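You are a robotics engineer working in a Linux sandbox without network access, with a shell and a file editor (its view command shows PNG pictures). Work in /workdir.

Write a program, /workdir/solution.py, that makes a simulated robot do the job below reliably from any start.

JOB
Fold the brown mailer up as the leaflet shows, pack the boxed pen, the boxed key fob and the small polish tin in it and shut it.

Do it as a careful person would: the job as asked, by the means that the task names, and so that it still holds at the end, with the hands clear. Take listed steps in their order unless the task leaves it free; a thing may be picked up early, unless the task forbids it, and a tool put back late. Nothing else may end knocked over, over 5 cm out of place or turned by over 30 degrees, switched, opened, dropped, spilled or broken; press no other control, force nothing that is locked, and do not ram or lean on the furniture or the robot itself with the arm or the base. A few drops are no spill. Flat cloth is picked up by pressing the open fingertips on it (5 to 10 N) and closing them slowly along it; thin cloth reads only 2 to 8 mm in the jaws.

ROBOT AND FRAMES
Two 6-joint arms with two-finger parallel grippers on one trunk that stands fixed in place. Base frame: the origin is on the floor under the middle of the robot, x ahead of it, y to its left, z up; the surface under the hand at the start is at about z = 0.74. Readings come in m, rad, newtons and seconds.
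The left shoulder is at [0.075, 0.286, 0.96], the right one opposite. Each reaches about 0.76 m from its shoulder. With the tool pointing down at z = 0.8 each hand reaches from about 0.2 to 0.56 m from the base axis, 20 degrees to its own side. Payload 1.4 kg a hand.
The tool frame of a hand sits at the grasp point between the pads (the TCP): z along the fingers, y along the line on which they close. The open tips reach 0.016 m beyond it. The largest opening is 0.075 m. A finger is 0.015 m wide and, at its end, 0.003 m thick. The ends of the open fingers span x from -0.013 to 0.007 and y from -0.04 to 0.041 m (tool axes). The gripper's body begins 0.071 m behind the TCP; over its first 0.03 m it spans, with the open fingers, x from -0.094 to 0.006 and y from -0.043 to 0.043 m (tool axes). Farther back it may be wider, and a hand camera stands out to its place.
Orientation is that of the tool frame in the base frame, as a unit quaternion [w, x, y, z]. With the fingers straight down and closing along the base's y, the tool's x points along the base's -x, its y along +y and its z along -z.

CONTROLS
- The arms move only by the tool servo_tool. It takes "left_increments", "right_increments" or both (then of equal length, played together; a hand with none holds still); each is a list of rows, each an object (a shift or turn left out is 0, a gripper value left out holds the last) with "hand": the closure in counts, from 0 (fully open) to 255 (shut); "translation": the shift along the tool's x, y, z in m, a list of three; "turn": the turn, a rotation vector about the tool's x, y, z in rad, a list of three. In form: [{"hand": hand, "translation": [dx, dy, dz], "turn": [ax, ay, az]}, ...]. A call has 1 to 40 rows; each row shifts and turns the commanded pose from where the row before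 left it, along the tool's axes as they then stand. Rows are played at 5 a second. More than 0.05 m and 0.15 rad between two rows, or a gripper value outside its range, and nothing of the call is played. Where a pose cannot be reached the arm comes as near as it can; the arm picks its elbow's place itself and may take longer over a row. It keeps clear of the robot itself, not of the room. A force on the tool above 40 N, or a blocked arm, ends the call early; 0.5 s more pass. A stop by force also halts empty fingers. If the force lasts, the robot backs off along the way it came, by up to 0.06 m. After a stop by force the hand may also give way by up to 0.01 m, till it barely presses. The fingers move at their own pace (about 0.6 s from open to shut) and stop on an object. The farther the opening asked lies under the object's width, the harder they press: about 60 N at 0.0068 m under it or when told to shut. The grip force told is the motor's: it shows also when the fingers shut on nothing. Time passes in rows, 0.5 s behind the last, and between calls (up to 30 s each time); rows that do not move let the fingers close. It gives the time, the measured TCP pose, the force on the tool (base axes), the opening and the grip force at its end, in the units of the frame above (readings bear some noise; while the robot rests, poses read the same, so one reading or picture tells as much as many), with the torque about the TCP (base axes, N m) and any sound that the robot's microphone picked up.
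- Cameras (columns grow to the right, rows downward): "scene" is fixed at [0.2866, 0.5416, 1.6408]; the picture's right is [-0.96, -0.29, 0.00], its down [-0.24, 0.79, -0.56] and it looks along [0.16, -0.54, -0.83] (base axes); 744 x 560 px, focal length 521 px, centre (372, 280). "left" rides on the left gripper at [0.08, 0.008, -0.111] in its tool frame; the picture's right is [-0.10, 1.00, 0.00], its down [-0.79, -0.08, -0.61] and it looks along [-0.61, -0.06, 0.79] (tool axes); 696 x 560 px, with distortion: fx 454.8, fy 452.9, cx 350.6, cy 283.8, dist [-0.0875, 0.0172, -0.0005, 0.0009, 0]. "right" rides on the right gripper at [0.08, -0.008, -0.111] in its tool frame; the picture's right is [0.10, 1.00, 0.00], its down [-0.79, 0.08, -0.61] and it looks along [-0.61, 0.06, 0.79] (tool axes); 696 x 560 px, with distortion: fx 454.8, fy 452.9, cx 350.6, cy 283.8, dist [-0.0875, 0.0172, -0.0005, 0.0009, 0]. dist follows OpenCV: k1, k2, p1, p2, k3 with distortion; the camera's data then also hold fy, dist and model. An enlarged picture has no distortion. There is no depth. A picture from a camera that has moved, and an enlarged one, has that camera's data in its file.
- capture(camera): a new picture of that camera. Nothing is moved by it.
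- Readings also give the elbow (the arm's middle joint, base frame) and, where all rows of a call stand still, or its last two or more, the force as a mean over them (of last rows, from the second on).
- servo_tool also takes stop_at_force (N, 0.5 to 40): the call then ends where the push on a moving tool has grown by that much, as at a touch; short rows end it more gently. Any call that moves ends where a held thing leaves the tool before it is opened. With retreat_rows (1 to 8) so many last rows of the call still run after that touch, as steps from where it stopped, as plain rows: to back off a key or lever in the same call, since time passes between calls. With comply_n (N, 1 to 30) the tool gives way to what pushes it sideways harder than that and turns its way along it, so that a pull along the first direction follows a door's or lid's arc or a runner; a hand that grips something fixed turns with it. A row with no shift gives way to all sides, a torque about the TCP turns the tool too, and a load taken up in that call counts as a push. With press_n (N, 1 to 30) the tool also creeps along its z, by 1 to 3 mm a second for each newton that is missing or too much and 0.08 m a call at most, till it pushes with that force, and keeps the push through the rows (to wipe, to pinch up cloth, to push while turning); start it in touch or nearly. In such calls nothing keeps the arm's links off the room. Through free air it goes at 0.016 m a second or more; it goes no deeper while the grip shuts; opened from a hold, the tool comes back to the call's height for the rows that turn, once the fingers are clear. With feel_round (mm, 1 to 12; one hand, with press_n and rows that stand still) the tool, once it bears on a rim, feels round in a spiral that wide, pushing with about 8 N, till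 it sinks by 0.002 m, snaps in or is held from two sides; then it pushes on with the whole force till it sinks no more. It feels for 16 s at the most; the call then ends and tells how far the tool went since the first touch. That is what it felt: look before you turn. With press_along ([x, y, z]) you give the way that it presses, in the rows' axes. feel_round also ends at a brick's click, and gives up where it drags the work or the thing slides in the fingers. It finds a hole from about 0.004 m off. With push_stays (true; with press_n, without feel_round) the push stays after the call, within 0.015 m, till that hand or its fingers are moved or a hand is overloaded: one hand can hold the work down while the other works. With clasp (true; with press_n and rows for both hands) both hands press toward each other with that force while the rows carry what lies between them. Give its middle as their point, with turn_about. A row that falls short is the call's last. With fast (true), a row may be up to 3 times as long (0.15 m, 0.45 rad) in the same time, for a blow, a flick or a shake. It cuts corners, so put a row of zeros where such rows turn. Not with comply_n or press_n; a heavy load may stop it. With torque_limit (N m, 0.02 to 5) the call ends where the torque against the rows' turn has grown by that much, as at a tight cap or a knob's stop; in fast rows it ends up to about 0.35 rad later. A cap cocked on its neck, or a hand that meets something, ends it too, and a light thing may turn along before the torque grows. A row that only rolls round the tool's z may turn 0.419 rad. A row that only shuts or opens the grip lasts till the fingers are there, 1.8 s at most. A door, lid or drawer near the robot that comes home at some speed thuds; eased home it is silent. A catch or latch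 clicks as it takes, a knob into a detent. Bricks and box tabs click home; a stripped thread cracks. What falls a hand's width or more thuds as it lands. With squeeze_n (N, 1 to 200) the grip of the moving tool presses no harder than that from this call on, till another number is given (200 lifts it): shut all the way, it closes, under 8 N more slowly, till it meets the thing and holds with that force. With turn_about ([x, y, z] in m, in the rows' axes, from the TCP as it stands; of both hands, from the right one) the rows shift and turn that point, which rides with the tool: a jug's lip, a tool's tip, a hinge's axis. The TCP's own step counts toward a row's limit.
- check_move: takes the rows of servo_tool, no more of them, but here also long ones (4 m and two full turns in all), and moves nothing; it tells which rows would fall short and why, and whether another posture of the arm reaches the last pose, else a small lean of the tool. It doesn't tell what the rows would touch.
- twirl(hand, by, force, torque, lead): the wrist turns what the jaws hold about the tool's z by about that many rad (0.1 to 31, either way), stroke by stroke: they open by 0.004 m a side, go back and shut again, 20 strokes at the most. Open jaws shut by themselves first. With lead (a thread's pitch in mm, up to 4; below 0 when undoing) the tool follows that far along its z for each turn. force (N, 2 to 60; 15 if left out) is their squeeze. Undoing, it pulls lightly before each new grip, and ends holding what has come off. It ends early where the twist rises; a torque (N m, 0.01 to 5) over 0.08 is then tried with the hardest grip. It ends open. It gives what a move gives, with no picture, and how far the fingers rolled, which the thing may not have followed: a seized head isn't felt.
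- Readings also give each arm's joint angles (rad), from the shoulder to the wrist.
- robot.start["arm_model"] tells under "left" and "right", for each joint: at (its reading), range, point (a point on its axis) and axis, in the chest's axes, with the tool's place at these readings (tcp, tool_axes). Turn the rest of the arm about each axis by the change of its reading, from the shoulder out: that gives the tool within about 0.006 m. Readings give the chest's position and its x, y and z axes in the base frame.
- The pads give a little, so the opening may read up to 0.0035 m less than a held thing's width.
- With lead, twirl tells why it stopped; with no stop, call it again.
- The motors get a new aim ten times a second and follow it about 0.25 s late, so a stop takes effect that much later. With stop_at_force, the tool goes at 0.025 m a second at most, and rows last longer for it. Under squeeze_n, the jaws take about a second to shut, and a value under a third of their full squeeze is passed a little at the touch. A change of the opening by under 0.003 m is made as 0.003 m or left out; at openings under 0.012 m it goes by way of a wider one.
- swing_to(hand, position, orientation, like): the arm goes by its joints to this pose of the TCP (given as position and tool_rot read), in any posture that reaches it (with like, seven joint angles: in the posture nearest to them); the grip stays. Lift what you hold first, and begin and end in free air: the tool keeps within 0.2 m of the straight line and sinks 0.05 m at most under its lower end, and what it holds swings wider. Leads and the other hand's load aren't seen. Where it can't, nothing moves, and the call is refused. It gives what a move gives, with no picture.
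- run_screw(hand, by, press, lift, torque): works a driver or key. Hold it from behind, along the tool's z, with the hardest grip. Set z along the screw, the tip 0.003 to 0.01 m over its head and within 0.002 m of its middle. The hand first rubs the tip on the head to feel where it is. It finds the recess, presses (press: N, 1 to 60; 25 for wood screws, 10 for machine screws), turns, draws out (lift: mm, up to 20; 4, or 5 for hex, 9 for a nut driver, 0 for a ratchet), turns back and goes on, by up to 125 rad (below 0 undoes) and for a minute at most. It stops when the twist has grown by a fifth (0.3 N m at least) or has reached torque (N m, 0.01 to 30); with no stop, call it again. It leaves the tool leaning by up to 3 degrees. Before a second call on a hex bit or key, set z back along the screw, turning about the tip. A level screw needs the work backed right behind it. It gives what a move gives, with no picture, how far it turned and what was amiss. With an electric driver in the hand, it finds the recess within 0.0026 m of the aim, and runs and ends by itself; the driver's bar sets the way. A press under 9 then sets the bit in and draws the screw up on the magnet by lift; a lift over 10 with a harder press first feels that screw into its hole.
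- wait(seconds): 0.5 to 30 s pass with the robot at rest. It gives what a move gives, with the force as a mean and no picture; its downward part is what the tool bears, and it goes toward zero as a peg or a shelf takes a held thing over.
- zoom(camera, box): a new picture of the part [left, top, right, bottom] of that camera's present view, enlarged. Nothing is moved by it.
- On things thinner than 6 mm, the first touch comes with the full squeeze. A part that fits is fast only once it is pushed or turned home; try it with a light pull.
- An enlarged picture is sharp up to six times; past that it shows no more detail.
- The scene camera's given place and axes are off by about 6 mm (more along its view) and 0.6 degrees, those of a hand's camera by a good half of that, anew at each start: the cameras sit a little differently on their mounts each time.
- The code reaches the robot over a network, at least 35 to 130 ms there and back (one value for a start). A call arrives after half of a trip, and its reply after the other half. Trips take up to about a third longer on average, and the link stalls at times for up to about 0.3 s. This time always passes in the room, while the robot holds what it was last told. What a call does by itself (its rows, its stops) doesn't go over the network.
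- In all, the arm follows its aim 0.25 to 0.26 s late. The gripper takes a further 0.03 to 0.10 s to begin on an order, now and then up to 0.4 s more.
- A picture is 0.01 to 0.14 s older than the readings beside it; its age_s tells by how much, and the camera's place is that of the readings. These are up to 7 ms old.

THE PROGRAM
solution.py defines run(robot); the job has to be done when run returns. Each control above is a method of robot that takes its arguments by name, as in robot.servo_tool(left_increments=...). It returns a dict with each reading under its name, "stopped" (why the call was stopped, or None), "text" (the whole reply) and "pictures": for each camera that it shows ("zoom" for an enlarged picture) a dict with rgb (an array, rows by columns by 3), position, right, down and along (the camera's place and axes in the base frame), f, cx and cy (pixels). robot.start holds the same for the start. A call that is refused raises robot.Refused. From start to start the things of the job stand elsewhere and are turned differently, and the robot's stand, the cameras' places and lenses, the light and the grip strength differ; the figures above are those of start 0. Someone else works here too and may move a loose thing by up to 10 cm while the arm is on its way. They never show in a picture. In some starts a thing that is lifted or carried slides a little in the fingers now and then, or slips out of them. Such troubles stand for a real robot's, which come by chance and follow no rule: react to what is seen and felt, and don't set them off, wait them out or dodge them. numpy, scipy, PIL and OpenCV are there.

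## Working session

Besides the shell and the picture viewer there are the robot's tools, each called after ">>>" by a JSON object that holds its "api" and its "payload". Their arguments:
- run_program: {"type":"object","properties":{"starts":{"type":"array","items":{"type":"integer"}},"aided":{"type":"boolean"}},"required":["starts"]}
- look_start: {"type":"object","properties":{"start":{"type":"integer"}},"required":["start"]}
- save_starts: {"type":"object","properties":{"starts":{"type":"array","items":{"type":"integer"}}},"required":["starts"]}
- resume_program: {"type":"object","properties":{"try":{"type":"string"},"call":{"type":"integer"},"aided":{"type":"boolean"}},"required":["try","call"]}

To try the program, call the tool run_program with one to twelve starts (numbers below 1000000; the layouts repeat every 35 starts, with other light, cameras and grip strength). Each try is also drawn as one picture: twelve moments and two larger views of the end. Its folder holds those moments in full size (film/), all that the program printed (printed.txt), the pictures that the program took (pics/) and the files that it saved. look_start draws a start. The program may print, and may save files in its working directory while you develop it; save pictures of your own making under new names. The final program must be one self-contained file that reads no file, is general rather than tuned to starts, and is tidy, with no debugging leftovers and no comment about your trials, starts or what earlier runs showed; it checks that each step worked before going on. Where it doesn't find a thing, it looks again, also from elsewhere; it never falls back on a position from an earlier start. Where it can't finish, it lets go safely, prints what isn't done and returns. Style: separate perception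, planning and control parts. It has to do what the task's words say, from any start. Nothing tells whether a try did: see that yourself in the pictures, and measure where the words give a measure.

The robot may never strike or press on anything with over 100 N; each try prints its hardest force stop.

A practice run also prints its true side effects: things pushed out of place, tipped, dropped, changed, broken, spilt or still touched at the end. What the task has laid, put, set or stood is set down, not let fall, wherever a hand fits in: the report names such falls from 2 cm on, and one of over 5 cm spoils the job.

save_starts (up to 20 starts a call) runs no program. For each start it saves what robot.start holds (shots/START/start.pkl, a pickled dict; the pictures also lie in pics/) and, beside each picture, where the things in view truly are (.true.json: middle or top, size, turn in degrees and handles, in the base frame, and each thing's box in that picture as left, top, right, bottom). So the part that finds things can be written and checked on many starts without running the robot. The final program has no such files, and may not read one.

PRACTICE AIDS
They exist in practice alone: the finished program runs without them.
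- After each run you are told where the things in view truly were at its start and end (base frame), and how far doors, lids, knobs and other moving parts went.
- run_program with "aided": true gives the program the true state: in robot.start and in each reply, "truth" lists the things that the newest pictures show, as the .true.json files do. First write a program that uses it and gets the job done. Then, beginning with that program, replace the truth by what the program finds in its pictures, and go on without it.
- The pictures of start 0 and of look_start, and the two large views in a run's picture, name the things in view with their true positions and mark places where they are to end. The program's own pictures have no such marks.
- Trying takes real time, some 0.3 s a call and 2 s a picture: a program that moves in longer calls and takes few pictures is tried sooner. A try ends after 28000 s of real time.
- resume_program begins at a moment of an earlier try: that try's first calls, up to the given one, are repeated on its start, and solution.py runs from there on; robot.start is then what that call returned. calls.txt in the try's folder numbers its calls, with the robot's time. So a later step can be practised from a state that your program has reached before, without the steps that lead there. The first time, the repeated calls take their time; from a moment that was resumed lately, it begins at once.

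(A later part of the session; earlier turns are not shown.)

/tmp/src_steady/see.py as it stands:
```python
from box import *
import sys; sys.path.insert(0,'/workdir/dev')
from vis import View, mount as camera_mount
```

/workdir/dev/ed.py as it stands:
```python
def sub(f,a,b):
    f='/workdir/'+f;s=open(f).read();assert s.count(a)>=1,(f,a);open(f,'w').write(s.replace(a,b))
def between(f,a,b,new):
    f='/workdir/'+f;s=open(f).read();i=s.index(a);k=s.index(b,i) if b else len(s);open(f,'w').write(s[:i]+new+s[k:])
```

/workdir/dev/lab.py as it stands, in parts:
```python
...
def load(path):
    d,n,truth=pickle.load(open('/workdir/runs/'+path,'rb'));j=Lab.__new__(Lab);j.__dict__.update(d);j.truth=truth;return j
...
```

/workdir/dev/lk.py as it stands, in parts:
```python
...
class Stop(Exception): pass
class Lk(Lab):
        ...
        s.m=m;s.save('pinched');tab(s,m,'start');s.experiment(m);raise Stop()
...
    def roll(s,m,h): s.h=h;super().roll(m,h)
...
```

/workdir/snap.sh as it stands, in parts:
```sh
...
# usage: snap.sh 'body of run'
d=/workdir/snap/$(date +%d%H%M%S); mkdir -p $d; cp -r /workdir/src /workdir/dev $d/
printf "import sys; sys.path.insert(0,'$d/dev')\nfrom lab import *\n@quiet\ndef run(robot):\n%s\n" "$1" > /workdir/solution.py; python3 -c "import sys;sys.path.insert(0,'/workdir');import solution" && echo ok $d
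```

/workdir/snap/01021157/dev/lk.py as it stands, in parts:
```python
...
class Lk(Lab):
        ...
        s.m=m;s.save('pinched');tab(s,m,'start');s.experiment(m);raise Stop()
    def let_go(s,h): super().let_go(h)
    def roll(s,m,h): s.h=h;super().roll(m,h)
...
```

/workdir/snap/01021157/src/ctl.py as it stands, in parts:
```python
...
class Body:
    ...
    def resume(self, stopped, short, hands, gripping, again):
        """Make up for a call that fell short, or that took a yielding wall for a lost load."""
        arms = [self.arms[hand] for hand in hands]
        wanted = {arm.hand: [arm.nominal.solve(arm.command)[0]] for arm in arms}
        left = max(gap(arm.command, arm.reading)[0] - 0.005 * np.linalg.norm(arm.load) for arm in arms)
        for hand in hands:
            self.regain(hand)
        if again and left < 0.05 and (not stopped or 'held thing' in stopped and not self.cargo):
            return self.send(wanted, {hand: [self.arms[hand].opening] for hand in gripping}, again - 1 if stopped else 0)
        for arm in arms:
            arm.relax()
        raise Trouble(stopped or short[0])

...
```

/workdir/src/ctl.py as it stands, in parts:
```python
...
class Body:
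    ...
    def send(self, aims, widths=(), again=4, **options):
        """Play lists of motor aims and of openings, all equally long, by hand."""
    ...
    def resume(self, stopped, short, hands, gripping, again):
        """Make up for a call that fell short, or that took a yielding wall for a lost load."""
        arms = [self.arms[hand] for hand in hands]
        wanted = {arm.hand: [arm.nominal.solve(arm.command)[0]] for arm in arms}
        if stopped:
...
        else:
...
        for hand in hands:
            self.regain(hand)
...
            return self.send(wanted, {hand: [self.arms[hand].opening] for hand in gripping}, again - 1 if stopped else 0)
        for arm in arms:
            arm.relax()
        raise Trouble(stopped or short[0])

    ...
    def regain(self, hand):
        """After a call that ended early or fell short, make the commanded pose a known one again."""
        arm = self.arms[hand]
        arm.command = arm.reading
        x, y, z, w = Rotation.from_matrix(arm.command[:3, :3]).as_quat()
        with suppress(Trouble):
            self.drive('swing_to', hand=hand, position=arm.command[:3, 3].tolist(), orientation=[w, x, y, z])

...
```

```bash
cd /workdir; cat > /tmp/e2.py <<'EOF'
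import sys;sys.path.insert(0,'/workdir/dev')
from ed import *
between('src/ctl.py',"        left = max(gap(arm.command","            return self.send(wanted",'''        if stopped:
            slight = 'held thing' in stopped and not self.cargo and all(gap(arm.goal, arm.tool)[0] < 0.07 for arm in arms)
        else:
            slight = all(gap(arm.command, arm.reading)[0] < 0.05 for arm in arms)
        for hand in hands:
            self.regain(hand)
        if again and slight:
''')
sub('dev/lk.py',"    def let_go(s,h): super().let_go(h)","    def break_off(s): raise Stop()")
EOF
python3 /tmp/e2.py; ./snap.sh "    from lk import Lk
    j=restore(robot,'096_start11/ck/pinched.pkl',Lk)" ; python3 -c "
import pickle,sys;sys.path.insert(0,'dev')
from lab import *
print(pickle.load(open('runs/096_start11/ck/pinched.pkl','rb'))[1])"; ./snap.sh "    from lk import Lk
    j=restore(robot,'095_start11/ck/0753.pkl',Lk);j.work()"
```

```text
ok /workdir/snap/01030730
832
ok /workdir/snap/01030731
```

>>> {"api": "resume_program", "payload": {"try": "runs/095_start11", "call": 753, "aided": true}}

```text
start 11: the program ran to its end; ended at 1532 s after 52 calls; force stops 0; side effects: mb box front is still touched; mb box right side is still touched; mb box right roll is still touched; picture: runs/097_start11/film.png
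truly, at the start (base frame, m): brown mailer middle [0.365, 0.245, 0.741], turned -98.0 degrees; boxed pen middle [0.378, -0.173, 0.766], turned 64.0 degrees; brown mailer inside top [0.369, 0.245, 0.743], turned -98.0 degrees; boxed key fob middle [0.393, -0.098, 0.766], turned 64.0 degrees; small polish tin middle [0.506, -0.161, 0.766], turned 64.0 degrees; brown mailer back wall middle [0.461, 0.231, 0.741], turned to -0.0 degrees (shut 90.0, open 0.0); brown mailer right outer wall middle [0.345, 0.108, 0.741], turned to 0.0 degrees (shut 90.0, open 0.0); brown mailer front wall middle [0.269, 0.259, 0.741], turned to 0.0 degrees (shut 90.0, open 0.0); brown mailer right back ear middle [0.441, 0.105, 0.741], turned to 0.0 degrees (shut 90.0, open 0.0); brown mailer right wall top middle [0.339, 0.069, 0.741], turned to 0.0 degrees (shut 90.0, open 0.0); brown mailer right front ear middle [0.252, 0.133, 0.741], turned to -0.0 degrees (shut 90.0, open 0.0); order board middle [0.421, -0.153, 0.749], turned 64.0 degrees; brown mailer left outer wall middle [0.385, 0.383, 0.741], turned to 0.0 degrees (shut 90.0, open 0.0); brown mailer right inner wall middle [0.334, 0.032, 0.741], turned to 0.0 degrees (shut 90.0, open 0.0); brown mailer lid middle [0.555, 0.217, 0.741], turned to -0.0 degrees (shut 90.0, open 0.0); brown mailer left back ear middle [0.478, 0.358, 0.741], turned to 0.0 degrees (shut 90.0, open 0.0)
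truly, at the end (base frame, m): brown mailer middle [0.409, 0.23, 0.741], turned -84.0 degrees; boxed pen middle [0.378, -0.173, 0.766], turned 64.0 degrees; brown mailer inside top [0.413, 0.23, 0.743], turned -84.0 degrees; boxed key fob middle [0.393, -0.098, 0.766], turned 64.0 degrees; brown mailer right inner wall middle [0.419, 0.134, 0.779], turned to 98.2 degrees (shut 90.0, open 0.0); brown mailer right outer wall middle [0.42, 0.127, 0.777], turned to 89.6 degrees (shut 90.0, open 0.0); brown mailer right back ear middle [0.457, 0.134, 0.779], turned to 89.6 degrees (shut 90.0, open 0.0); brown mailer right wall top middle [0.42, 0.13, 0.813], turned to 81.2 degrees (shut 90.0, open 0.0); brown mailer right front ear middle [0.385, 0.126, 0.777], turned to 89.5 degrees (shut 90.0, open 0.0); brown mailer front wall middle [0.346, 0.223, 0.777], turned to 87.7 degrees (shut 90.0, open 0.0); brown mailer left front ear middle [0.363, 0.327, 0.777], turned to 86.4 degrees (shut 90.0, open 0.0); brown mailer right lid wing middle [0.488, 0.119, 0.872], turned to -0.0 degrees (shut 90.0, open 0.0); brown mailer back wall middle [0.474, 0.237, 0.777], turned to 83.6 degrees (shut 90.0, open 0.0); brown mailer left outer wall middle [0.394, 0.365, 0.755], turned to 23.0 degrees (shut 90.0, open 0.0); brown mailer left back ear middle [0.436, 0.341, 0.778], turned to 74.4 degrees (shut 90.0, open 0.0); brown mailer left wall top middle [0.39, 0.4, 0.772], turned to 16.5 degrees (shut 90.0, open 0.0)
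truly, parts that move: brown mailer back wall turns from 90 (shut) to 0 (open) degrees: -0 at the start, -0 to 83.6 on the way, 83.6 at the end; brown mailer right outer wall turns from 90 (shut) to 0 (open) degrees: 0 at the start, 0 to 90.4 on the way, 89.6 at the end; brown mailer front wall turns from 90 (shut) to 0 (open) degrees: 0 at the start, 0 to 88 on the way, 87.7 at the end; brown mailer right back ear turns from 90 (shut) to 0 (open) degrees: 0 at the start, 0 to 98.9 on the way, 89.6 at the end; brown mailer right wall top turns from 90 (shut) to 0 (open) degrees: 0 at the start, 0 to 81.2 on the way, 81.2 at the end; brown mailer right front ear turns from 90 (shut) to 0 (open) degrees: -0 at the start, -0 to 90.4 on the way, 89.5 at the end; brown mailer left outer wall turns from 90 (shut) to 0 (open) degrees: 0 at the start, 0 to 23 on the way, 23 at the end; brown mailer right inner wall turns from 90 (shut) to 0 (open) degrees: 0 at the start, 0 to 124.3 on the way, 98.2 at the end
EXC Stop()
```

```bash
cd /workdir; awk '/CK pinched/{p=1} p' runs/097_start11/log.txt | grep -v "FORCE\|^  File\|^    " | cut -c1-130 | sed 's/ ears [0-9.~]* [0-9.~]*//'
```

```text
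CK pinched 784
start 784 w8.5 90.4 53.8 124.3 v95.61 z8.30 FW 88.0 BW 79.9 F [ 0.9  1.1 -3.8] e [ 7.5  3.  12.9]
out 785 w8.5 90.4 54.8 123.8 v96.14 z8.19 FW 88.0 BW 80.4 F [ 0.7 -1.  -6.6] e [ 8.3  2.6 13.2]
loose 786 w13.3 90.3 49.2 121.9 v87.69 z9.48 FW 88.0 BW 81.1 F [-3.1 -4.7  0. ] e [ 7.3  4.  12.4]
go 787 w13.3 90.3 50.9 121.4 v88.97 z9.13 FW 88.0 BW 81.3 F [-0.9 -2.7 -1.2] e [ 7.3  3.9 17.5]
   !! 788 stopped stopped in row 3 (right hand): the held thing left the tool; the commanded pose is now the measured one
   !! 791 stopped stopped in row 3 (right hand): the held thing left the tool; the commanded pose is now the measured one
press10 794 w12.9 90.1 56.3 118.5 v91.57 z8.33 FW 87.9 BW 82.1 F [-1.1 -4.6 -6.7] e [6.8 6.3 9.6]
press16 795 w12.9 90.1 57.8 117.1 v91.59 z8.17 FW 87.9 BW 82.1 F [  0.2  -4.7 -12.4] e [5.8 6.1 8.6]
press22 796 w12.6 89.9 61.5 113.8 v91.86 z7.79 FW 87.9 BW 82.2 F [  1.5  -4.3 -19.4] e [5.3 6.  7.8]
press26 797 w12.6 89.8 64.8 110.7 v91.93 z7.44 FW 87.9 BW 82.5 F [  2.9  -4.1 -25.1] e [4.7 5.  2.5]
press26 798 w12.6 89.8 66.9 108.8 v92.07 z7.20 FW 87.9 BW 82.7 F [  2.9  -3.9 -25.7] e [4.9 5.1 2.3]
press26 799 w12.6 89.7 70.0 106.0 v92.29 z6.85 FW 87.9 BW 82.8 F [  3.2  -3.7 -26.4] e [5.  5.  2.3]
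CK pressed 799
pinch8 800 w9.6 90.2 69.0 109.7 v95.49 z6.73 FW 87.8 BW 83.0 F [  4.3  -2.5 -26.4] e [5.4 4.3 2.4]
loose 801 w13.3 89.8 69.8 108.9 v95.49 z6.69 FW 87.8 BW 83.0 F [  3.1  -3.7 -26.6] e [5.3 5.4 2.5]
pinch15 802 w9.6 90.4 68.8 110.0 v95.60 z6.72 FW 87.8 BW 83.0 F [  3.2  -3.5 -26.9] e [5.4 4.1 2.3]
loose 803 w13.3 89.8 69.7 109.1 v95.62 z6.70 FW 87.8 BW 83.0 F [  2.8  -4.1 -25.9] e [5.3 5.3 2.6]
pinch25 804 w8.9 90.2 71.9 108.2 v97.04 z6.39 FW 87.7 BW 83.2 F [  3.2  -3.4 -27.4] e [5.6 3.7 2.3]
   SOUND 805 click, click
loose 805 w13.3 89.6 81.2 98.2 v95.99 z5.40 FW 87.7 BW 83.6 F [  3.3  -4.6 -26.8] e [6.8 4.1 1.8]
lk.Stop

CK fail 805
real 221 cpu 2
```

```bash
cd /workdir; sed -n 1,300p src/see.py
```

```text
from plan import *
# ======================================================================================================================
# Perception: pictures
# ======================================================================================================================

WARMER = np.array([0.125, 0.16])
FINGERTIP = np.array([0.0068, 0.0388, 0.0145])


def blurred(image, sigma):
    return cv2.GaussianBlur(image.astype(np.float32), (0, 0), sigma)


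def sample(image, pixels, border=0):
    flat = np.asarray(pixels, np.float32).reshape(-1, pixels.shape[-2], 2)
    values = cv2.remap(image, flat, None, cv2.INTER_LINEAR, borderValue=border)
    return values.reshape(pixels.shape[:-1] + image.shape[2:])


def square(size):
    return np.ones((size, size), np.uint8)


class View:
    """A picture without distortion, and the pose of its camera."""

    def __init__(self, picture):
        self.pose = pose(axes(picture['along'], picture['right']), picture['position'])
        self.focal = np.array([picture['f'], picture.get('fy', picture['f'])])
        self.centre = np.array([picture['cx'], picture['cy']]) - 0.5
        rgb = np.ascontiguousarray(picture['rgb'])
        if np.any(picture.get('dist')):
            matrix = np.c_[np.eye(3, 2) * self.focal, np.r_[self.centre, 1]]
            rgb = cv2.undistort(rgb, matrix, np.asarray(picture['dist'], float))
        self.size, self.rgb = np.array(rgb.shape[1::-1]), blurred(rgb, 0.8)
        self.logs = np.log(self.rgb + 6)
        self.chroma, self.arms = -np.diff(self.logs), []

    def local(self, points):
        return (points - self.pose[:3, 3]) @ self.pose[:3, :3]

    def pixels(self, points):
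        local = self.local(points)
        return local[..., :2] / np.maximum(local[..., 2:], 0.01) * self.focal + self.centre

    def box_round(self, points):
        pixels = self.pixels(points)
        half = (np.ptp(pixels, axis=0) / self.size).max() * self.size / 2 + 0.08 * self.size
        middle = np.clip((pixels.min(0) + pixels.max(0)) / 2, half, self.size - half)
        return np.clip(np.r_[middle - half, middle + half], 0, np.tile(self.size, 2))

    def tints(self, place):
        """Samples of the card's colour in this camera, from the flat blank."""
        spots = np.column_stack(grid(np.linspace(-0.1, 0.26, 25), np.linspace(-0.08, 0.08, 12), [CARD]))
        pixels = self.pixels(apply(place, spots))
        return sample(self.chroma, pixels)[sample(self.rgb, pixels)[:, 0] > 95]

    def prepare(self, tint):
        """Work out the maps for the fits. Warmth is 0 on card and -1 on the table; hue grows from red to green."""
        warmth, hue = np.array([WARMER, WARMER[::-1] * [-1, 1]]) / (WARMER @ WARMER)
        self.warmth, self.hue = (((self.chroma - tint) @ way).astype(np.float32) for way in (warmth, hue))
        self.near_arm = near = np.zeros(self.warmth.shape, np.uint8)
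        for spheres in self.arms:
            for pixel, depth, radius in zip(self.pixels(spheres), self.local(spheres)[:, 2], RADII):
                if depth > 0.03:
                    cv2.circle(near, pixel.round().astype(int).tolist(), int(self.focal[0] * (1.3 * radius + 0.008) / depth), 1, -1)
        smooth, red = blurred(self.warmth, 1.5), self.rgb[..., 0]
        robot = (smooth < -1.25) & ((near > 0) | (red < 100)) | (red < 65) & (smooth < -0.5) | (red < 25)
        robot = cv2.morphologyEx(cv2.morphologyEx(robot.astype(np.uint8), cv2.MORPH_OPEN, square(7)), cv2.MORPH_CLOSE, square(7))
        self.open = 1 - cv2.dilate(cv2.copyMakeBorder(robot[2:-2, 2:-2], 2, 2, 2, 2, cv2.BORDER_CONSTANT, value=1), square(9))
        self.open = self.open.astype(np.float32)
        self.card = np.clip(np.minimum(3 * self.warmth + 1.5, 4 - 8 * np.abs(blurred(self.hue, 1))), -1, 1)
        channels = np.dstack([self.logs[..., 1], 0.35 * self.warmth])
        across, down = (cv2.Sobel(channels, cv2.CV_32F, *order) / 8 for order in ((1, 0), (0, 1)))
        self.tensor = blurred(np.dstack([(across * across).sum(2), 2 * (across * down).sum(2), (down * down).sum(2)]), 1)
        return self

    def contrast(self, pixels, normals):
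        """From 0 to 1, how strongly the picture changes across lines with these normals."""
        tensor, (x, y) = sample(self.tensor, pixels), np.moveaxis(normals, -1, 0)
        energy = tensor[..., 0] * x * x + tensor[..., 1] * x * y + tensor[..., 2] * y * y
        return np.sqrt(np.maximum(energy - 0.2 * (tensor[..., 0] + tensor[..., 2]), 0))


def camera_mount(hand):
    """Nominal pose of a hand's camera in its tool frame."""
    return pose(axes([-0.6092, -0.0595 * SIGN[hand], 0.7908], [-0.0975 * SIGN[hand], 0.9952, 0]),
                [0.0805, 0.0078 * SIGN[hand], -0.111])


def find_fingertip(brightness, near, side):
    """The pixel at the very tip of a dark finger that is expected near the given one, or None."""
    corner = near.round().astype(int) - [70, 40]
    patch, inside = brightness[corner[1]:, corner[0]:][:150, :140], 70 + 30 * side
    finger, ground = np.median(patch[120:145, inside - 5:inside + 5]), np.median(patch[:12])
    labels = cv2.connectedComponents(cv2.morphologyEx(np.uint8(patch < (finger + ground) / 2), cv2.MORPH_OPEN, square(3)))[1]
    rows, columns = np.nonzero(labels == labels[135, inside])
    top, middle = rows[0], int(columns[rows < rows[0] + 3].mean())
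    if ground < 1.4 * finger or top < 7 or not 12 < middle < 128:
        return None
    strip = patch[top - 7:top + 9, middle - 11:middle + 12]
    ground, finger = np.median(strip[:5]), strip[12:, 8:15].min()
    cover = np.clip(1.3 * (ground - strip[4:13]) / (ground - finger) - 0.15, 0, 1)
    area = np.r_[0, np.cumsum(cover.sum(1))]
    row = np.interp(12, area, np.arange(len(area))) - 2.8
    weights = cover[max(round(row) + 1, 0):round(row) + 4].sum(0)
    return corner + [middle - 11 + weights @ np.arange(23) / weights.sum(), top - 3 + row] if 25 < area[-1] < 90 else None


def find_mount(views, hand):
    """Pose of a hand's camera in its tool frame, from where its pictures show the open fingertips."""
    view, nominal, spread = views[0], camera_mount(hand), np.repeat([0.003, 0.005], 3)
    brightness = np.mean([each.rgb.max(2) for each in views], 0)

    def pixels(change):
        local = apply(inv(nominal @ twist(change * spread)), FINGERTIP * [[1, -1, 1], [1, 1, 1]])
        return local[:, :2] / local[:, 2:] * view.focal + view.centre

    tips = [find_fingertip(brightness, near, side) for near, side in zip(pixels(np.zeros(6)), (-1, 1))]
    if any(tip is None for tip in tips):
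        return nominal
    change = least_squares(lambda change: np.r_[change, 2 * (pixels(change) - tips).ravel()], np.zeros(6)).x
    return nominal @ twist(change * spread)


# ======================================================================================================================
# Perception: the state of the mailer, as its x and y in mm, its yaw, its rocking and its folds in degrees
# ======================================================================================================================

HINGES = list(PANELS)[1:]
PARTS = ['x', 'y', 'yaw', 'rocking'] + HINGES
SPANS = {'front wall': (-4, 100), 'back wall': (-4, 100), 'lid': (-75, 100), 'flap': (-30, 130), 'ear': (-25, 125),
         'wing': (-25, 150), 'outer wall': (-4, 96), 'top': (-20, 110), 'inner wall': (-25, 120), 'rocking': (0, 40)}
LIMITS = np.array([next((span for key, span in SPANS.items() if part.endswith(key)), (-1e4, 1e4)) for part in PARTS]).T


def state_of(world):
    level = levelled(world).place
    return np.array([*level[:2, 3] * 1000, heading(level) / DEG, rocking_of(world)] + [world.folds[name] for name in HINGES])


def frames_of(states):
    """Frames of all panels for each of the states."""
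    x, y, yaw, rocking, *folds = np.moveaxis(states, -1, 0)
    place = on_table(x / 1000, y / 1000, yaw * DEG) @ about(PANELS['back wall'].hinge, Y, rocking * DEG)
    return np.stack([place @ frame for frame in panel_frames({'floor': 0, **dict(zip(HINGES, folds))}).values()], -3)


class Model:
    """Points along the panels' edges, and a simple polygon for each panel, all halfway through the card."""

    def __init__(self, spacing):
        rows, polygons = [], []
        for k, (name, panel) in enumerate(PANELS.items()):
            for first, last in zip(panel.outline, np.roll(panel.outline, -1, 0)):
                length, (dx, dy) = np.linalg.norm(last - first), unit(last - first)
                count = max(round(length / spacing), 1)
                for point in first + np.outer(np.arange(count) + 0.5, last - first) / count:
                    beyond = [other for other, each in PANELS.items() if each.parent == name
                              and (each.sides @ np.r_[point + np.array([dy, -dx]) * 0.0008, 1]).max() < 0]
                    crease = panel.parent and abs((point - panel.hinge[:2]) @ panel.outward[:2]) < 1e-4
                    if not beyond:
                        rows.append((k, bool(crease), length / count * 100, *point, CARD / 2, dy, -dx, 0))
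            hull = panel.outline[ConvexHull(panel.outline).vertices]
            while len(hull) > 6:
                before, after = np.roll(hull, 1, 0) - hull, np.roll(hull, -1, 0) - hull
                hull = np.delete(hull, np.abs(before[:, 0] * after[:, 1] - before[:, 1] * after[:, 0]).argmin(), 0)
            polygons.append(np.c_[hull, np.full(len(hull), CARD / 2)][np.arange(7) % len(hull)])
        rows, self.polygons = np.array(rows), np.array(polygons)
        self.owner, self.crease, self.length = rows[:, 0].astype(int), rows[:, 1] > 0, rows[:, 2]
        self.points, self.outward = rows[:, 3:6], rows[:, 6:]

    def corners(self, frames):
        return self.polygons @ np.swapaxes(frames[..., :3, :3], -1, -2) + frames[..., None, :3, 3]

    def edges(self, frames):
        """The points, and at each the directions out of its panel and along the panel's normal."""
        x, y, normal, origin = (frames[..., :3, k].astype(np.float32)[..., self.owner, :] for k in range(4))
        points, outward = self.points.astype(np.float32), self.outward.astype(np.float32)
        return (origin + x * points[:, :1] + y * points[:, 1:2] + normal * points[:, 2:],
                x * outward[:, :1] + y * outward[:, 1:2], normal)

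    def visible(self, frames, points, eye):
        """Whether each of the points lies outside the shadows that the panels cast from the eye."""
        corners, normals = self.corners(frames) - eye, frames[..., None, :3, 2]
        distances = (normals * corners[..., :1, :]).sum(-1, keepdims=True)
        sides = np.cross(corners[..., :-1, :], corners[..., 1:, :])
        planes = np.concatenate([unit(sides), normals], -2) * np.sign(distances)
        planes = np.concatenate([planes, np.zeros_like(planes[..., :1]) - 0.0005], -1)
        planes[..., -1, 3] = -np.abs(distances[..., 0, 0]) - 0.002
        rays = np.concatenate([points - eye, np.ones_like(points[..., :1])], -1).astype(np.float32)
        values = planes.astype(np.float32).reshape(len(frames), -1, 4) @ np.swapaxes(rays, -1, -2)
        return values.reshape(*planes.shape[:-1], -1).min(-2).max(-2) < 0


COARSE, FINE = Model(0.014), Model(0.006)


def direction(shares):
    return np.array([shares.get(part, 0) for part in PARTS], float)


def bends():
    """Ways in which the folds may have changed: each by itself, and pairs that keep the outer panel's slope."""
    ways = [{'back wall': 1, 'lid': -1}, {'back wall': 1, 'rocking': 1}, {'rocking': 1}, {'back wall': 1}, {'lid': 1},
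            {'front wall': 1}, {'lid': 1, 'tuck flap': -1}, {'tuck flap': 1}]
    for side in HANDS:
        outer, top, inner = carried(f'{side} outer wall')
        ways += [{outer: 1}, {outer: 1, top: -1}, {top: 1}, {inner: 1}, {outer: 1, inner: -1}]
        ways += [{f'{side} {name}': 1} for name in ('front ear', 'back ear', 'lid wing')]
    return [direction(way) for way in ways]


BENDS, SLIDES = bends(), [direction({part: 1}) for part in ('x', 'y', 'yaw')]


class Fit:
    """Fits the model of the mailer to some views, and corrects their cameras' poses by up to about the given errors."""
    shrink = 3

    def __init__(self, views, errors, guesses):
        self.views, self.errors, self.guesses = views, [np.repeat(error, 3) for error in errors], np.array(guesses)
        self.cameras, self.maps = [view.pose for view in views], []
        for view in views:
            depth = view.local(np.r_[guesses[0][:2] / 1000, TABLE + 0.04])[2]
            width, height = view.size // self.shrink
            evidence = np.where(view.open > 0, view.card, np.maximum(view.card, 0))[:height * self.shrink, :width * self.shrink]
            evidence = cv2.resize(evidence, (width, height), interpolation=cv2.INTER_AREA)
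            self.maps.append(evidence * np.float32(100 * self.shrink * depth / view.focal[0]) ** 2)

    def covering(self, frames):
        """For each state, the area of card that its outline covers in the views less that of other things, in cm²."""
        corners, totals = COARSE.corners(frames), np.zeros(len(frames))
        for view, evidence in zip(self.views, self.maps):
            polygons = (16 * ((view.pixels(corners[..., :6, :]) + 0.5) / self.shrink - 0.5)).round().astype(np.int32)
            moving = np.ptp(polygons, axis=0).any((1, 2))
            still = np.zeros(evidence.shape, np.uint8)
            for polygon in polygons[0, ~moving]:
                cv2.fillPoly(still, [polygon], 1, shift=4)
            for k, some in enumerate(polygons[:, moving]):
                mask = still.copy()
                for polygon in some:
                    cv2.fillPoly(mask, [polygon], 1, shift=4)
                totals[k] += cv2.mean(evidence, mask)[0] * cv2.countNonZero(mask)
        return totals

    def matching(self, frames):
        """For each state, the length of its edges that show in the views less that of those which should, in cm."""
        points, outward, normals = COARSE.edges(frames)
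        along, totals = np.cross(normals, outward), 0
        for view in self.views:
            pixels = view.pixels(points)
            across = unit(view.pixels(points + 0.002 * along) - pixels + 1e-6)[..., ::-1] * [1, -1]
            contrast = np.max([view.contrast(pixels + step * across, across) for step in (-1.5, 1.5)], 0) ** 2
            shown = COARSE.visible(frames, points, view.pose[:3, 3]) * sample(view.open, pixels)
            totals += (shown * (contrast / (contrast + 0.03 ** 2) - np.where(COARSE.crease, 0.2, 0.45))) @ COARSE.length
        return totals

    def score(self, states, edges=True):
        frames = frames_of(states)
        sunk = np.maximum(TABLE - 0.003 - COARSE.corners(frames)[..., 2].min((1, 2)), 0)
        surprise = np.abs(states[:, None] - self.guesses).min(1)
        return (self.covering(frames) + (1.5 * self.matching(frames) if edges else 0) - 5000 * sunk
                - np.minimum(0.12 * surprise, 3 + 0.01 * surprise).sum(1))

    def scan(self, state, way, span=200, edges=True):
        """The best state along a way."""
        reach = np.linalg.norm(np.ptp(COARSE.corners(frames_of(np.array([state, state + way]))), axis=0), axis=-1).max()
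        step = np.clip(0.007 / reach, 1.5, 5)
        states = state + np.outer(np.arange(-int(span / step), int(span / step) + 1) * step, way)
        states = states[np.all((way == 0) | (states > LIMITS[0] - 1e-6) & (states < LIMITS[1] + 1e-6), 1)]
        if edges:
            rough = self.score(states, False)
            states = states[rough > rough.max() - 60]
        return states[self.score(states, edges).argmax()]

    def measure(self, view, frames, reach):
        """How many pixels each edge point of the model lies off an edge in the view, across which way, and its weight."""
        points, outward, normals = (each[0] for each in FINE.edges(frames[:1]))
        pixels = view.pixels(points)
        across = unit(view.pixels(points + 0.002 * np.cross(normals, outward)) - pixels + 1e-6)[:, ::-1] * [1, -1]
        across *= np.sign(((view.pixels(points + 0.002 * outward) - pixels) * across).sum(1, keepdims=True))
        thickness = np.abs(((view.pixels(points + normals * CARD / 2) - pixels) * across).sum(1))
        cut_shows = ((view.pose[:3, 3] - points) * outward).sum(1) > 0
        steps = np.arange(-reach - 1, reach + 1.1)
        lines = (pixels + across * thickness[:, None])[:, None] + steps[:, None] * across[:, None]
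        outline = sum(way * np.minimum(sample(view.warmth, lines - way * step * across[:, None]), 0.3) / 2
                      for way in (1, -1) for step in (1, 2.5))
        beyond = points + 0.004 * (across @ view.pose[:3, :2].T)
        beyond = beyond + 2 * (beyond - view.pose[:3, 3])
        shown, clear = FINE.visible(frames[[0, 0]], np.array([points, beyond]), view.pose[:3, 3])
        on_rim = (outline.max(1) > 0.3) & clear
        inner = view.contrast(lines - (across * (thickness * cut_shows)[:, None])[:, None], across[:, None])
        strength = np.where(on_rim[:, None], outline, 10 * inner)
        before, middle, after = strength[:, :-2], strength[:, 1:-1], strength[:, 2:]
        peaks = middle * (middle >= np.maximum(before, after)) * (middle > 0.25) * (sample(view.open, lines[:, 1:-1]) > 0.99)
        best = np.arange(len(peaks)), (peaks * np.exp(-0.5 * (steps[1:-1] / reach) ** 2)).argmax(1)
        offsets = steps[1:-1][best[1]] + (0.5 * (before - after) / np.minimum(before - 2 * middle + after, -1e-6))[best].clip(-1, 1)
        weights = (peaks[best] > 0) * np.where(on_rim, 1, np.where(FINE.crease, 0.1, 0.35))
        shown &= sample(view.open, pixels) > 0.99
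```

```bash
cd /workdir; sed -n 301,460p src/see.py
```

```text
        return offsets, across, weights * shown, shown

    def refine(self, state, reaches=(7, 4, 3), freedom=10):
        """Least squares on the edges near the model's; freedom is how far each part of the state may easily move."""
        count, first = len(state), state
        for reach in reaches:
            frames = frames_of(state + np.eye(count + 1, count, -1) * 0.1)
            points, rows, offsets, weights, shown = FINE.edges(frames)[0].astype(float), [], [], [], []
            moved = [untwist(inv(camera) @ view.pose) for camera, view in zip(self.cameras, self.views)]
            for k, view in enumerate(self.views):
                offset, across, weight, seen = self.measure(view, frames, reach)
                local = view.local(points[0])
                slope = np.c_[across * view.focal, -(across * view.focal * local[:, :2]).sum(1) / local[:, 2]] / local[:, 2:]
                row = np.zeros((len(local), count + 6 * len(self.views)))
                row[:, :count] = 10 * ((view.local(points[1:]) - local) * slope).sum(-1).T
                row[:, count + 6 * k:][:, :6] = np.c_[-slope, np.cross(slope, local)]
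                rows, offsets, weights, shown = rows + [row], offsets + [offset], weights + [weight], shown + [seen]
            rows, offsets, weights = map(np.concatenate, (rows, offsets, weights))
            prior = np.concatenate([np.broadcast_to(freedom, count), *self.errors]) ** -2.0
            drift, step = np.concatenate([state - first, *moved]), np.zeros(rows.shape[1])
            for _ in range(5):
                robust = weights / (1 + ((offsets - rows @ step) / max(reach / 3, 1)) ** 2) ** 2 / max(reach / 3, 1) ** 2 / 2
                self.information = rows.T @ (rows * robust[:, None])
                step = np.linalg.solve(self.information + np.diag(prior), rows.T @ (robust * offsets) - prior * drift)
            state = np.clip(state + step[:count], *LIMITS)
            for view, change in zip(self.views, step[count:].reshape(-1, 6)):
                view.pose = view.pose @ twist(change)
        cuts = np.array(shown) & ~FINE.crease
        found = cuts & ((weights > 0) & (np.abs(offsets - rows @ step) < 2)).reshape(cuts.shape)
        self.found, self.share = found.sum(), found.sum() / max(cuts.sum(), 1)
        self.missing = np.bincount(FINE.owner, (cuts & ~found).sum(0)), np.bincount(FINE.owner, cuts.sum(0))
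        self.spread = np.sqrt(np.diag(np.linalg.inv(self.information + np.diag(prior))))[:count]
        return state

    def slide(self, state):
        for _ in range(5):
            before = state
            for way, span in zip(SLIDES, (120, 120, 30)):
                state = self.scan(state, way, span, False)
            if np.array_equal(state, before):
                break
        return state

    def bend(self, state):
        for _ in range(4):
            before = state = self.refine(state)
            for way in BENDS:
                state = self.scan(state, way)
            if np.abs(state - before).max() < 5.1:
                break
        return self.refine(state)

    def solve(self):
        """The state that explains the views best, starting from each guess where it is and where it may have slid."""
        results = []
        for slid, guess in [(slid, guess) for slid in (False, True) for guess in self.guesses]:
            for view, camera in zip(self.views, self.cameras):
                view.pose = camera
            state = self.bend(self.slide(guess) if slid else guess)
            results.append((self.score(state[None])[0], state, self.share, [view.pose for view in self.views]))
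            if self.share > 0.85:
                break
        self.results = results
        _, state, _, poses = max(results, key=lambda result: result[0])
        for view, camera in zip(self.views, poses):
            view.pose = camera
        return self.refine(state, (3,))


def fit_camera(view, place, error):
    """Correct a view's pose by the flat blank at that place; returns how precisely the picture tells it, or None."""
    state = state_of(World().but(place))
    fit = Fit([view], [error], [state])
    view.pose = place @ inv(frames_of(fit.slide(state))[0]) @ view.pose
    fit.refine(state, (30, 24, 18, 14, 9, 6, 4, 3, 3), 1e-3)
    return fit.information[-6:, -6:] if fit.found > 40 and fit.share > 0.6 else None


# ======================================================================================================================
# Perception: flat things on the table
# ======================================================================================================================

TABLE_MIDDLE, TABLE_REACH = (0.48, 0.1), (0.31, 0.55)
COLOURS = {'pen': lambda view: -1.5 * view.warmth - 1.6, 'fob': lambda view: -1.5 * view.hue - 0.8,
           'tin': lambda view: 2.5 * view.hue - 1.3, 'board': lambda view: 3 * np.abs(view.warmth + 1) - 1}


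def cells_round(middle, reach, size):
    xs, ys = (at + size * np.arange(-int(far / size), int(far / size) + 1) for at, far in zip(middle, reach))
    return np.stack(np.meshgrid(xs, ys, [TABLE], indexing='ij'), -1)[:, :, 0]


def best_match(evidence, cells, shape, yaws, strictness=1.0):
    """Score and place where the evidence is highest inside a shape and lowest round it; shape gives distances."""
    size, best = cells[1, 0, 0] - cells[0, 0, 0], (-np.inf, None)
    around = cells_round((0, 0), (0.36, 0.36), size) * (X + Y)
    half = int(np.linalg.norm(around[shape(around) < 0.018], axis=-1).max() / size)
    around = cells_round((0, 0), np.full(2, (half + 0.5) * size), size) * (X + Y)
    padded = np.pad(evidence.astype(np.float32), half)
    for yaw in yaws:
        distance = shape(around @ rot(Z, yaw))
        inside, ring = np.clip(0.5 - distance / size, 0, 1), np.interp(distance, (0, 0.014, 0.018), (0, 1, 0))
        scores = cv2.matchTemplate(padded, np.float32(inside / inside.sum() - strictness * ring / ring.sum()), cv2.TM_CCORR)
        if scores.max() > best[0]:
            best = scores.max(), pose(rot(Z, yaw), cells.reshape(-1, 3)[scores.argmax()])
    return best


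def find_blank(view):
    """Where the flat blank lies: its rim is warmer in colour than what is round it."""
    def shape(points):
        distance = np.min([slab.distance(points + Z * CARD / 2) for slab in slabs], 0)
        return np.where(distance < 0.003, -1, distance)

    slabs, cells = World().but(np.eye(4)).slabs().values(), cells_round(TABLE_MIDDLE, (0.4, 0.65), 0.006)
    pixels = view.pixels(cells)
    warmth, lit = sample(np.float32(view.chroma @ WARMER / (WARMER @ WARMER)), pixels), sample(view.rgb, pixels)[..., 0] > 90
    around = blurred(warmth * lit, 4) / (blurred(lit, 4) + 1e-3)
    return best_match(lit * np.clip(warmth - around, -0.4, 0.4), cells, shape, np.arange(-90, 91, 3) * DEG)[1]


def seen_from_above(views, world, name, cells):
    """At each cell, from 0 to 1, how much the views show a thing's colours there."""
    total, weights = 0, 0
    frames, points = np.array([list(world.frames().values())]), cells.reshape(1, -1, 3)
    for view in views:
        pixels, rays = view.pixels(cells), view.pose[:3, 3] - cells
        shown = COARSE.visible(frames, points, view.pose[:3, 3]).reshape(cells.shape[:2])
        free = sample(np.float32((view.near_arm == 0) | (view.open > 0)), pixels) * (view.local(cells)[..., 2] > 0.05)
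        weight = shown * free * view.focal[0] ** 2 * rays[..., 2] ** 2 / np.linalg.norm(rays, axis=-1) ** 4
        total, weights = total + weight * sample(np.clip(COLOURS[name](view), 0, 1), pixels), weights + weight
    return (total + 300) / (weights + 2000)


def find_thing(views, world, name, middle=TABLE_MIDDLE, reach=TABLE_REACH):
    """Frame of an item or of the board, or None. An item is taken to lie on the board until that has been found."""
    def support(points):
        if name == 'board':
            return np.zeros(points.shape[:-1])
        board = world.things.get('board')
        return np.where(board.distance(points + Z * 0.005) < 0, BOARD[2], 0.001) if board else np.full(points.shape[:-1], BOARD[2])

    def shape(points):
        distance = slab.distance(points + Z * 0.008)
        return np.maximum(distance, 0.004 - stripe.distance(points + Z * 0.008)) if name == 'pen' else distance

    slab, stripe, yaws = slab_of(name, np.eye(4)), Slab.block(np.eye(4), 0.001, 0.1, 0.016), np.arange(0, 180, 6) * DEG
    for size in (0.003, 0.0012):
        cells = cells_round(middle, reach, size)
        evidence = seen_from_above(views, world, name, cells + Z * (support(cells)[..., None] + 0.011))
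        if name == 'board':
            evidence *= np.min([panel.distance(cells) for key, panel in world.slabs().items() if key in PANELS], 0) > 0.008
        score, frame = best_match(evidence, cells, shape, [0] if name == 'tin' else yaws, 2 if name == 'pen' else 1.2)
        middle, reach = frame[:2, 3], np.full(2, 0.165 if name == 'board' else 0.1)
        yaws = heading(frame) + np.arange(-6, 7, 1.5) * DEG
    world.last_score = score
    return shift(Z * support(frame[:3, 3])) @ frame if score > (0.3 if name == 'board' else 0.4) else None
```

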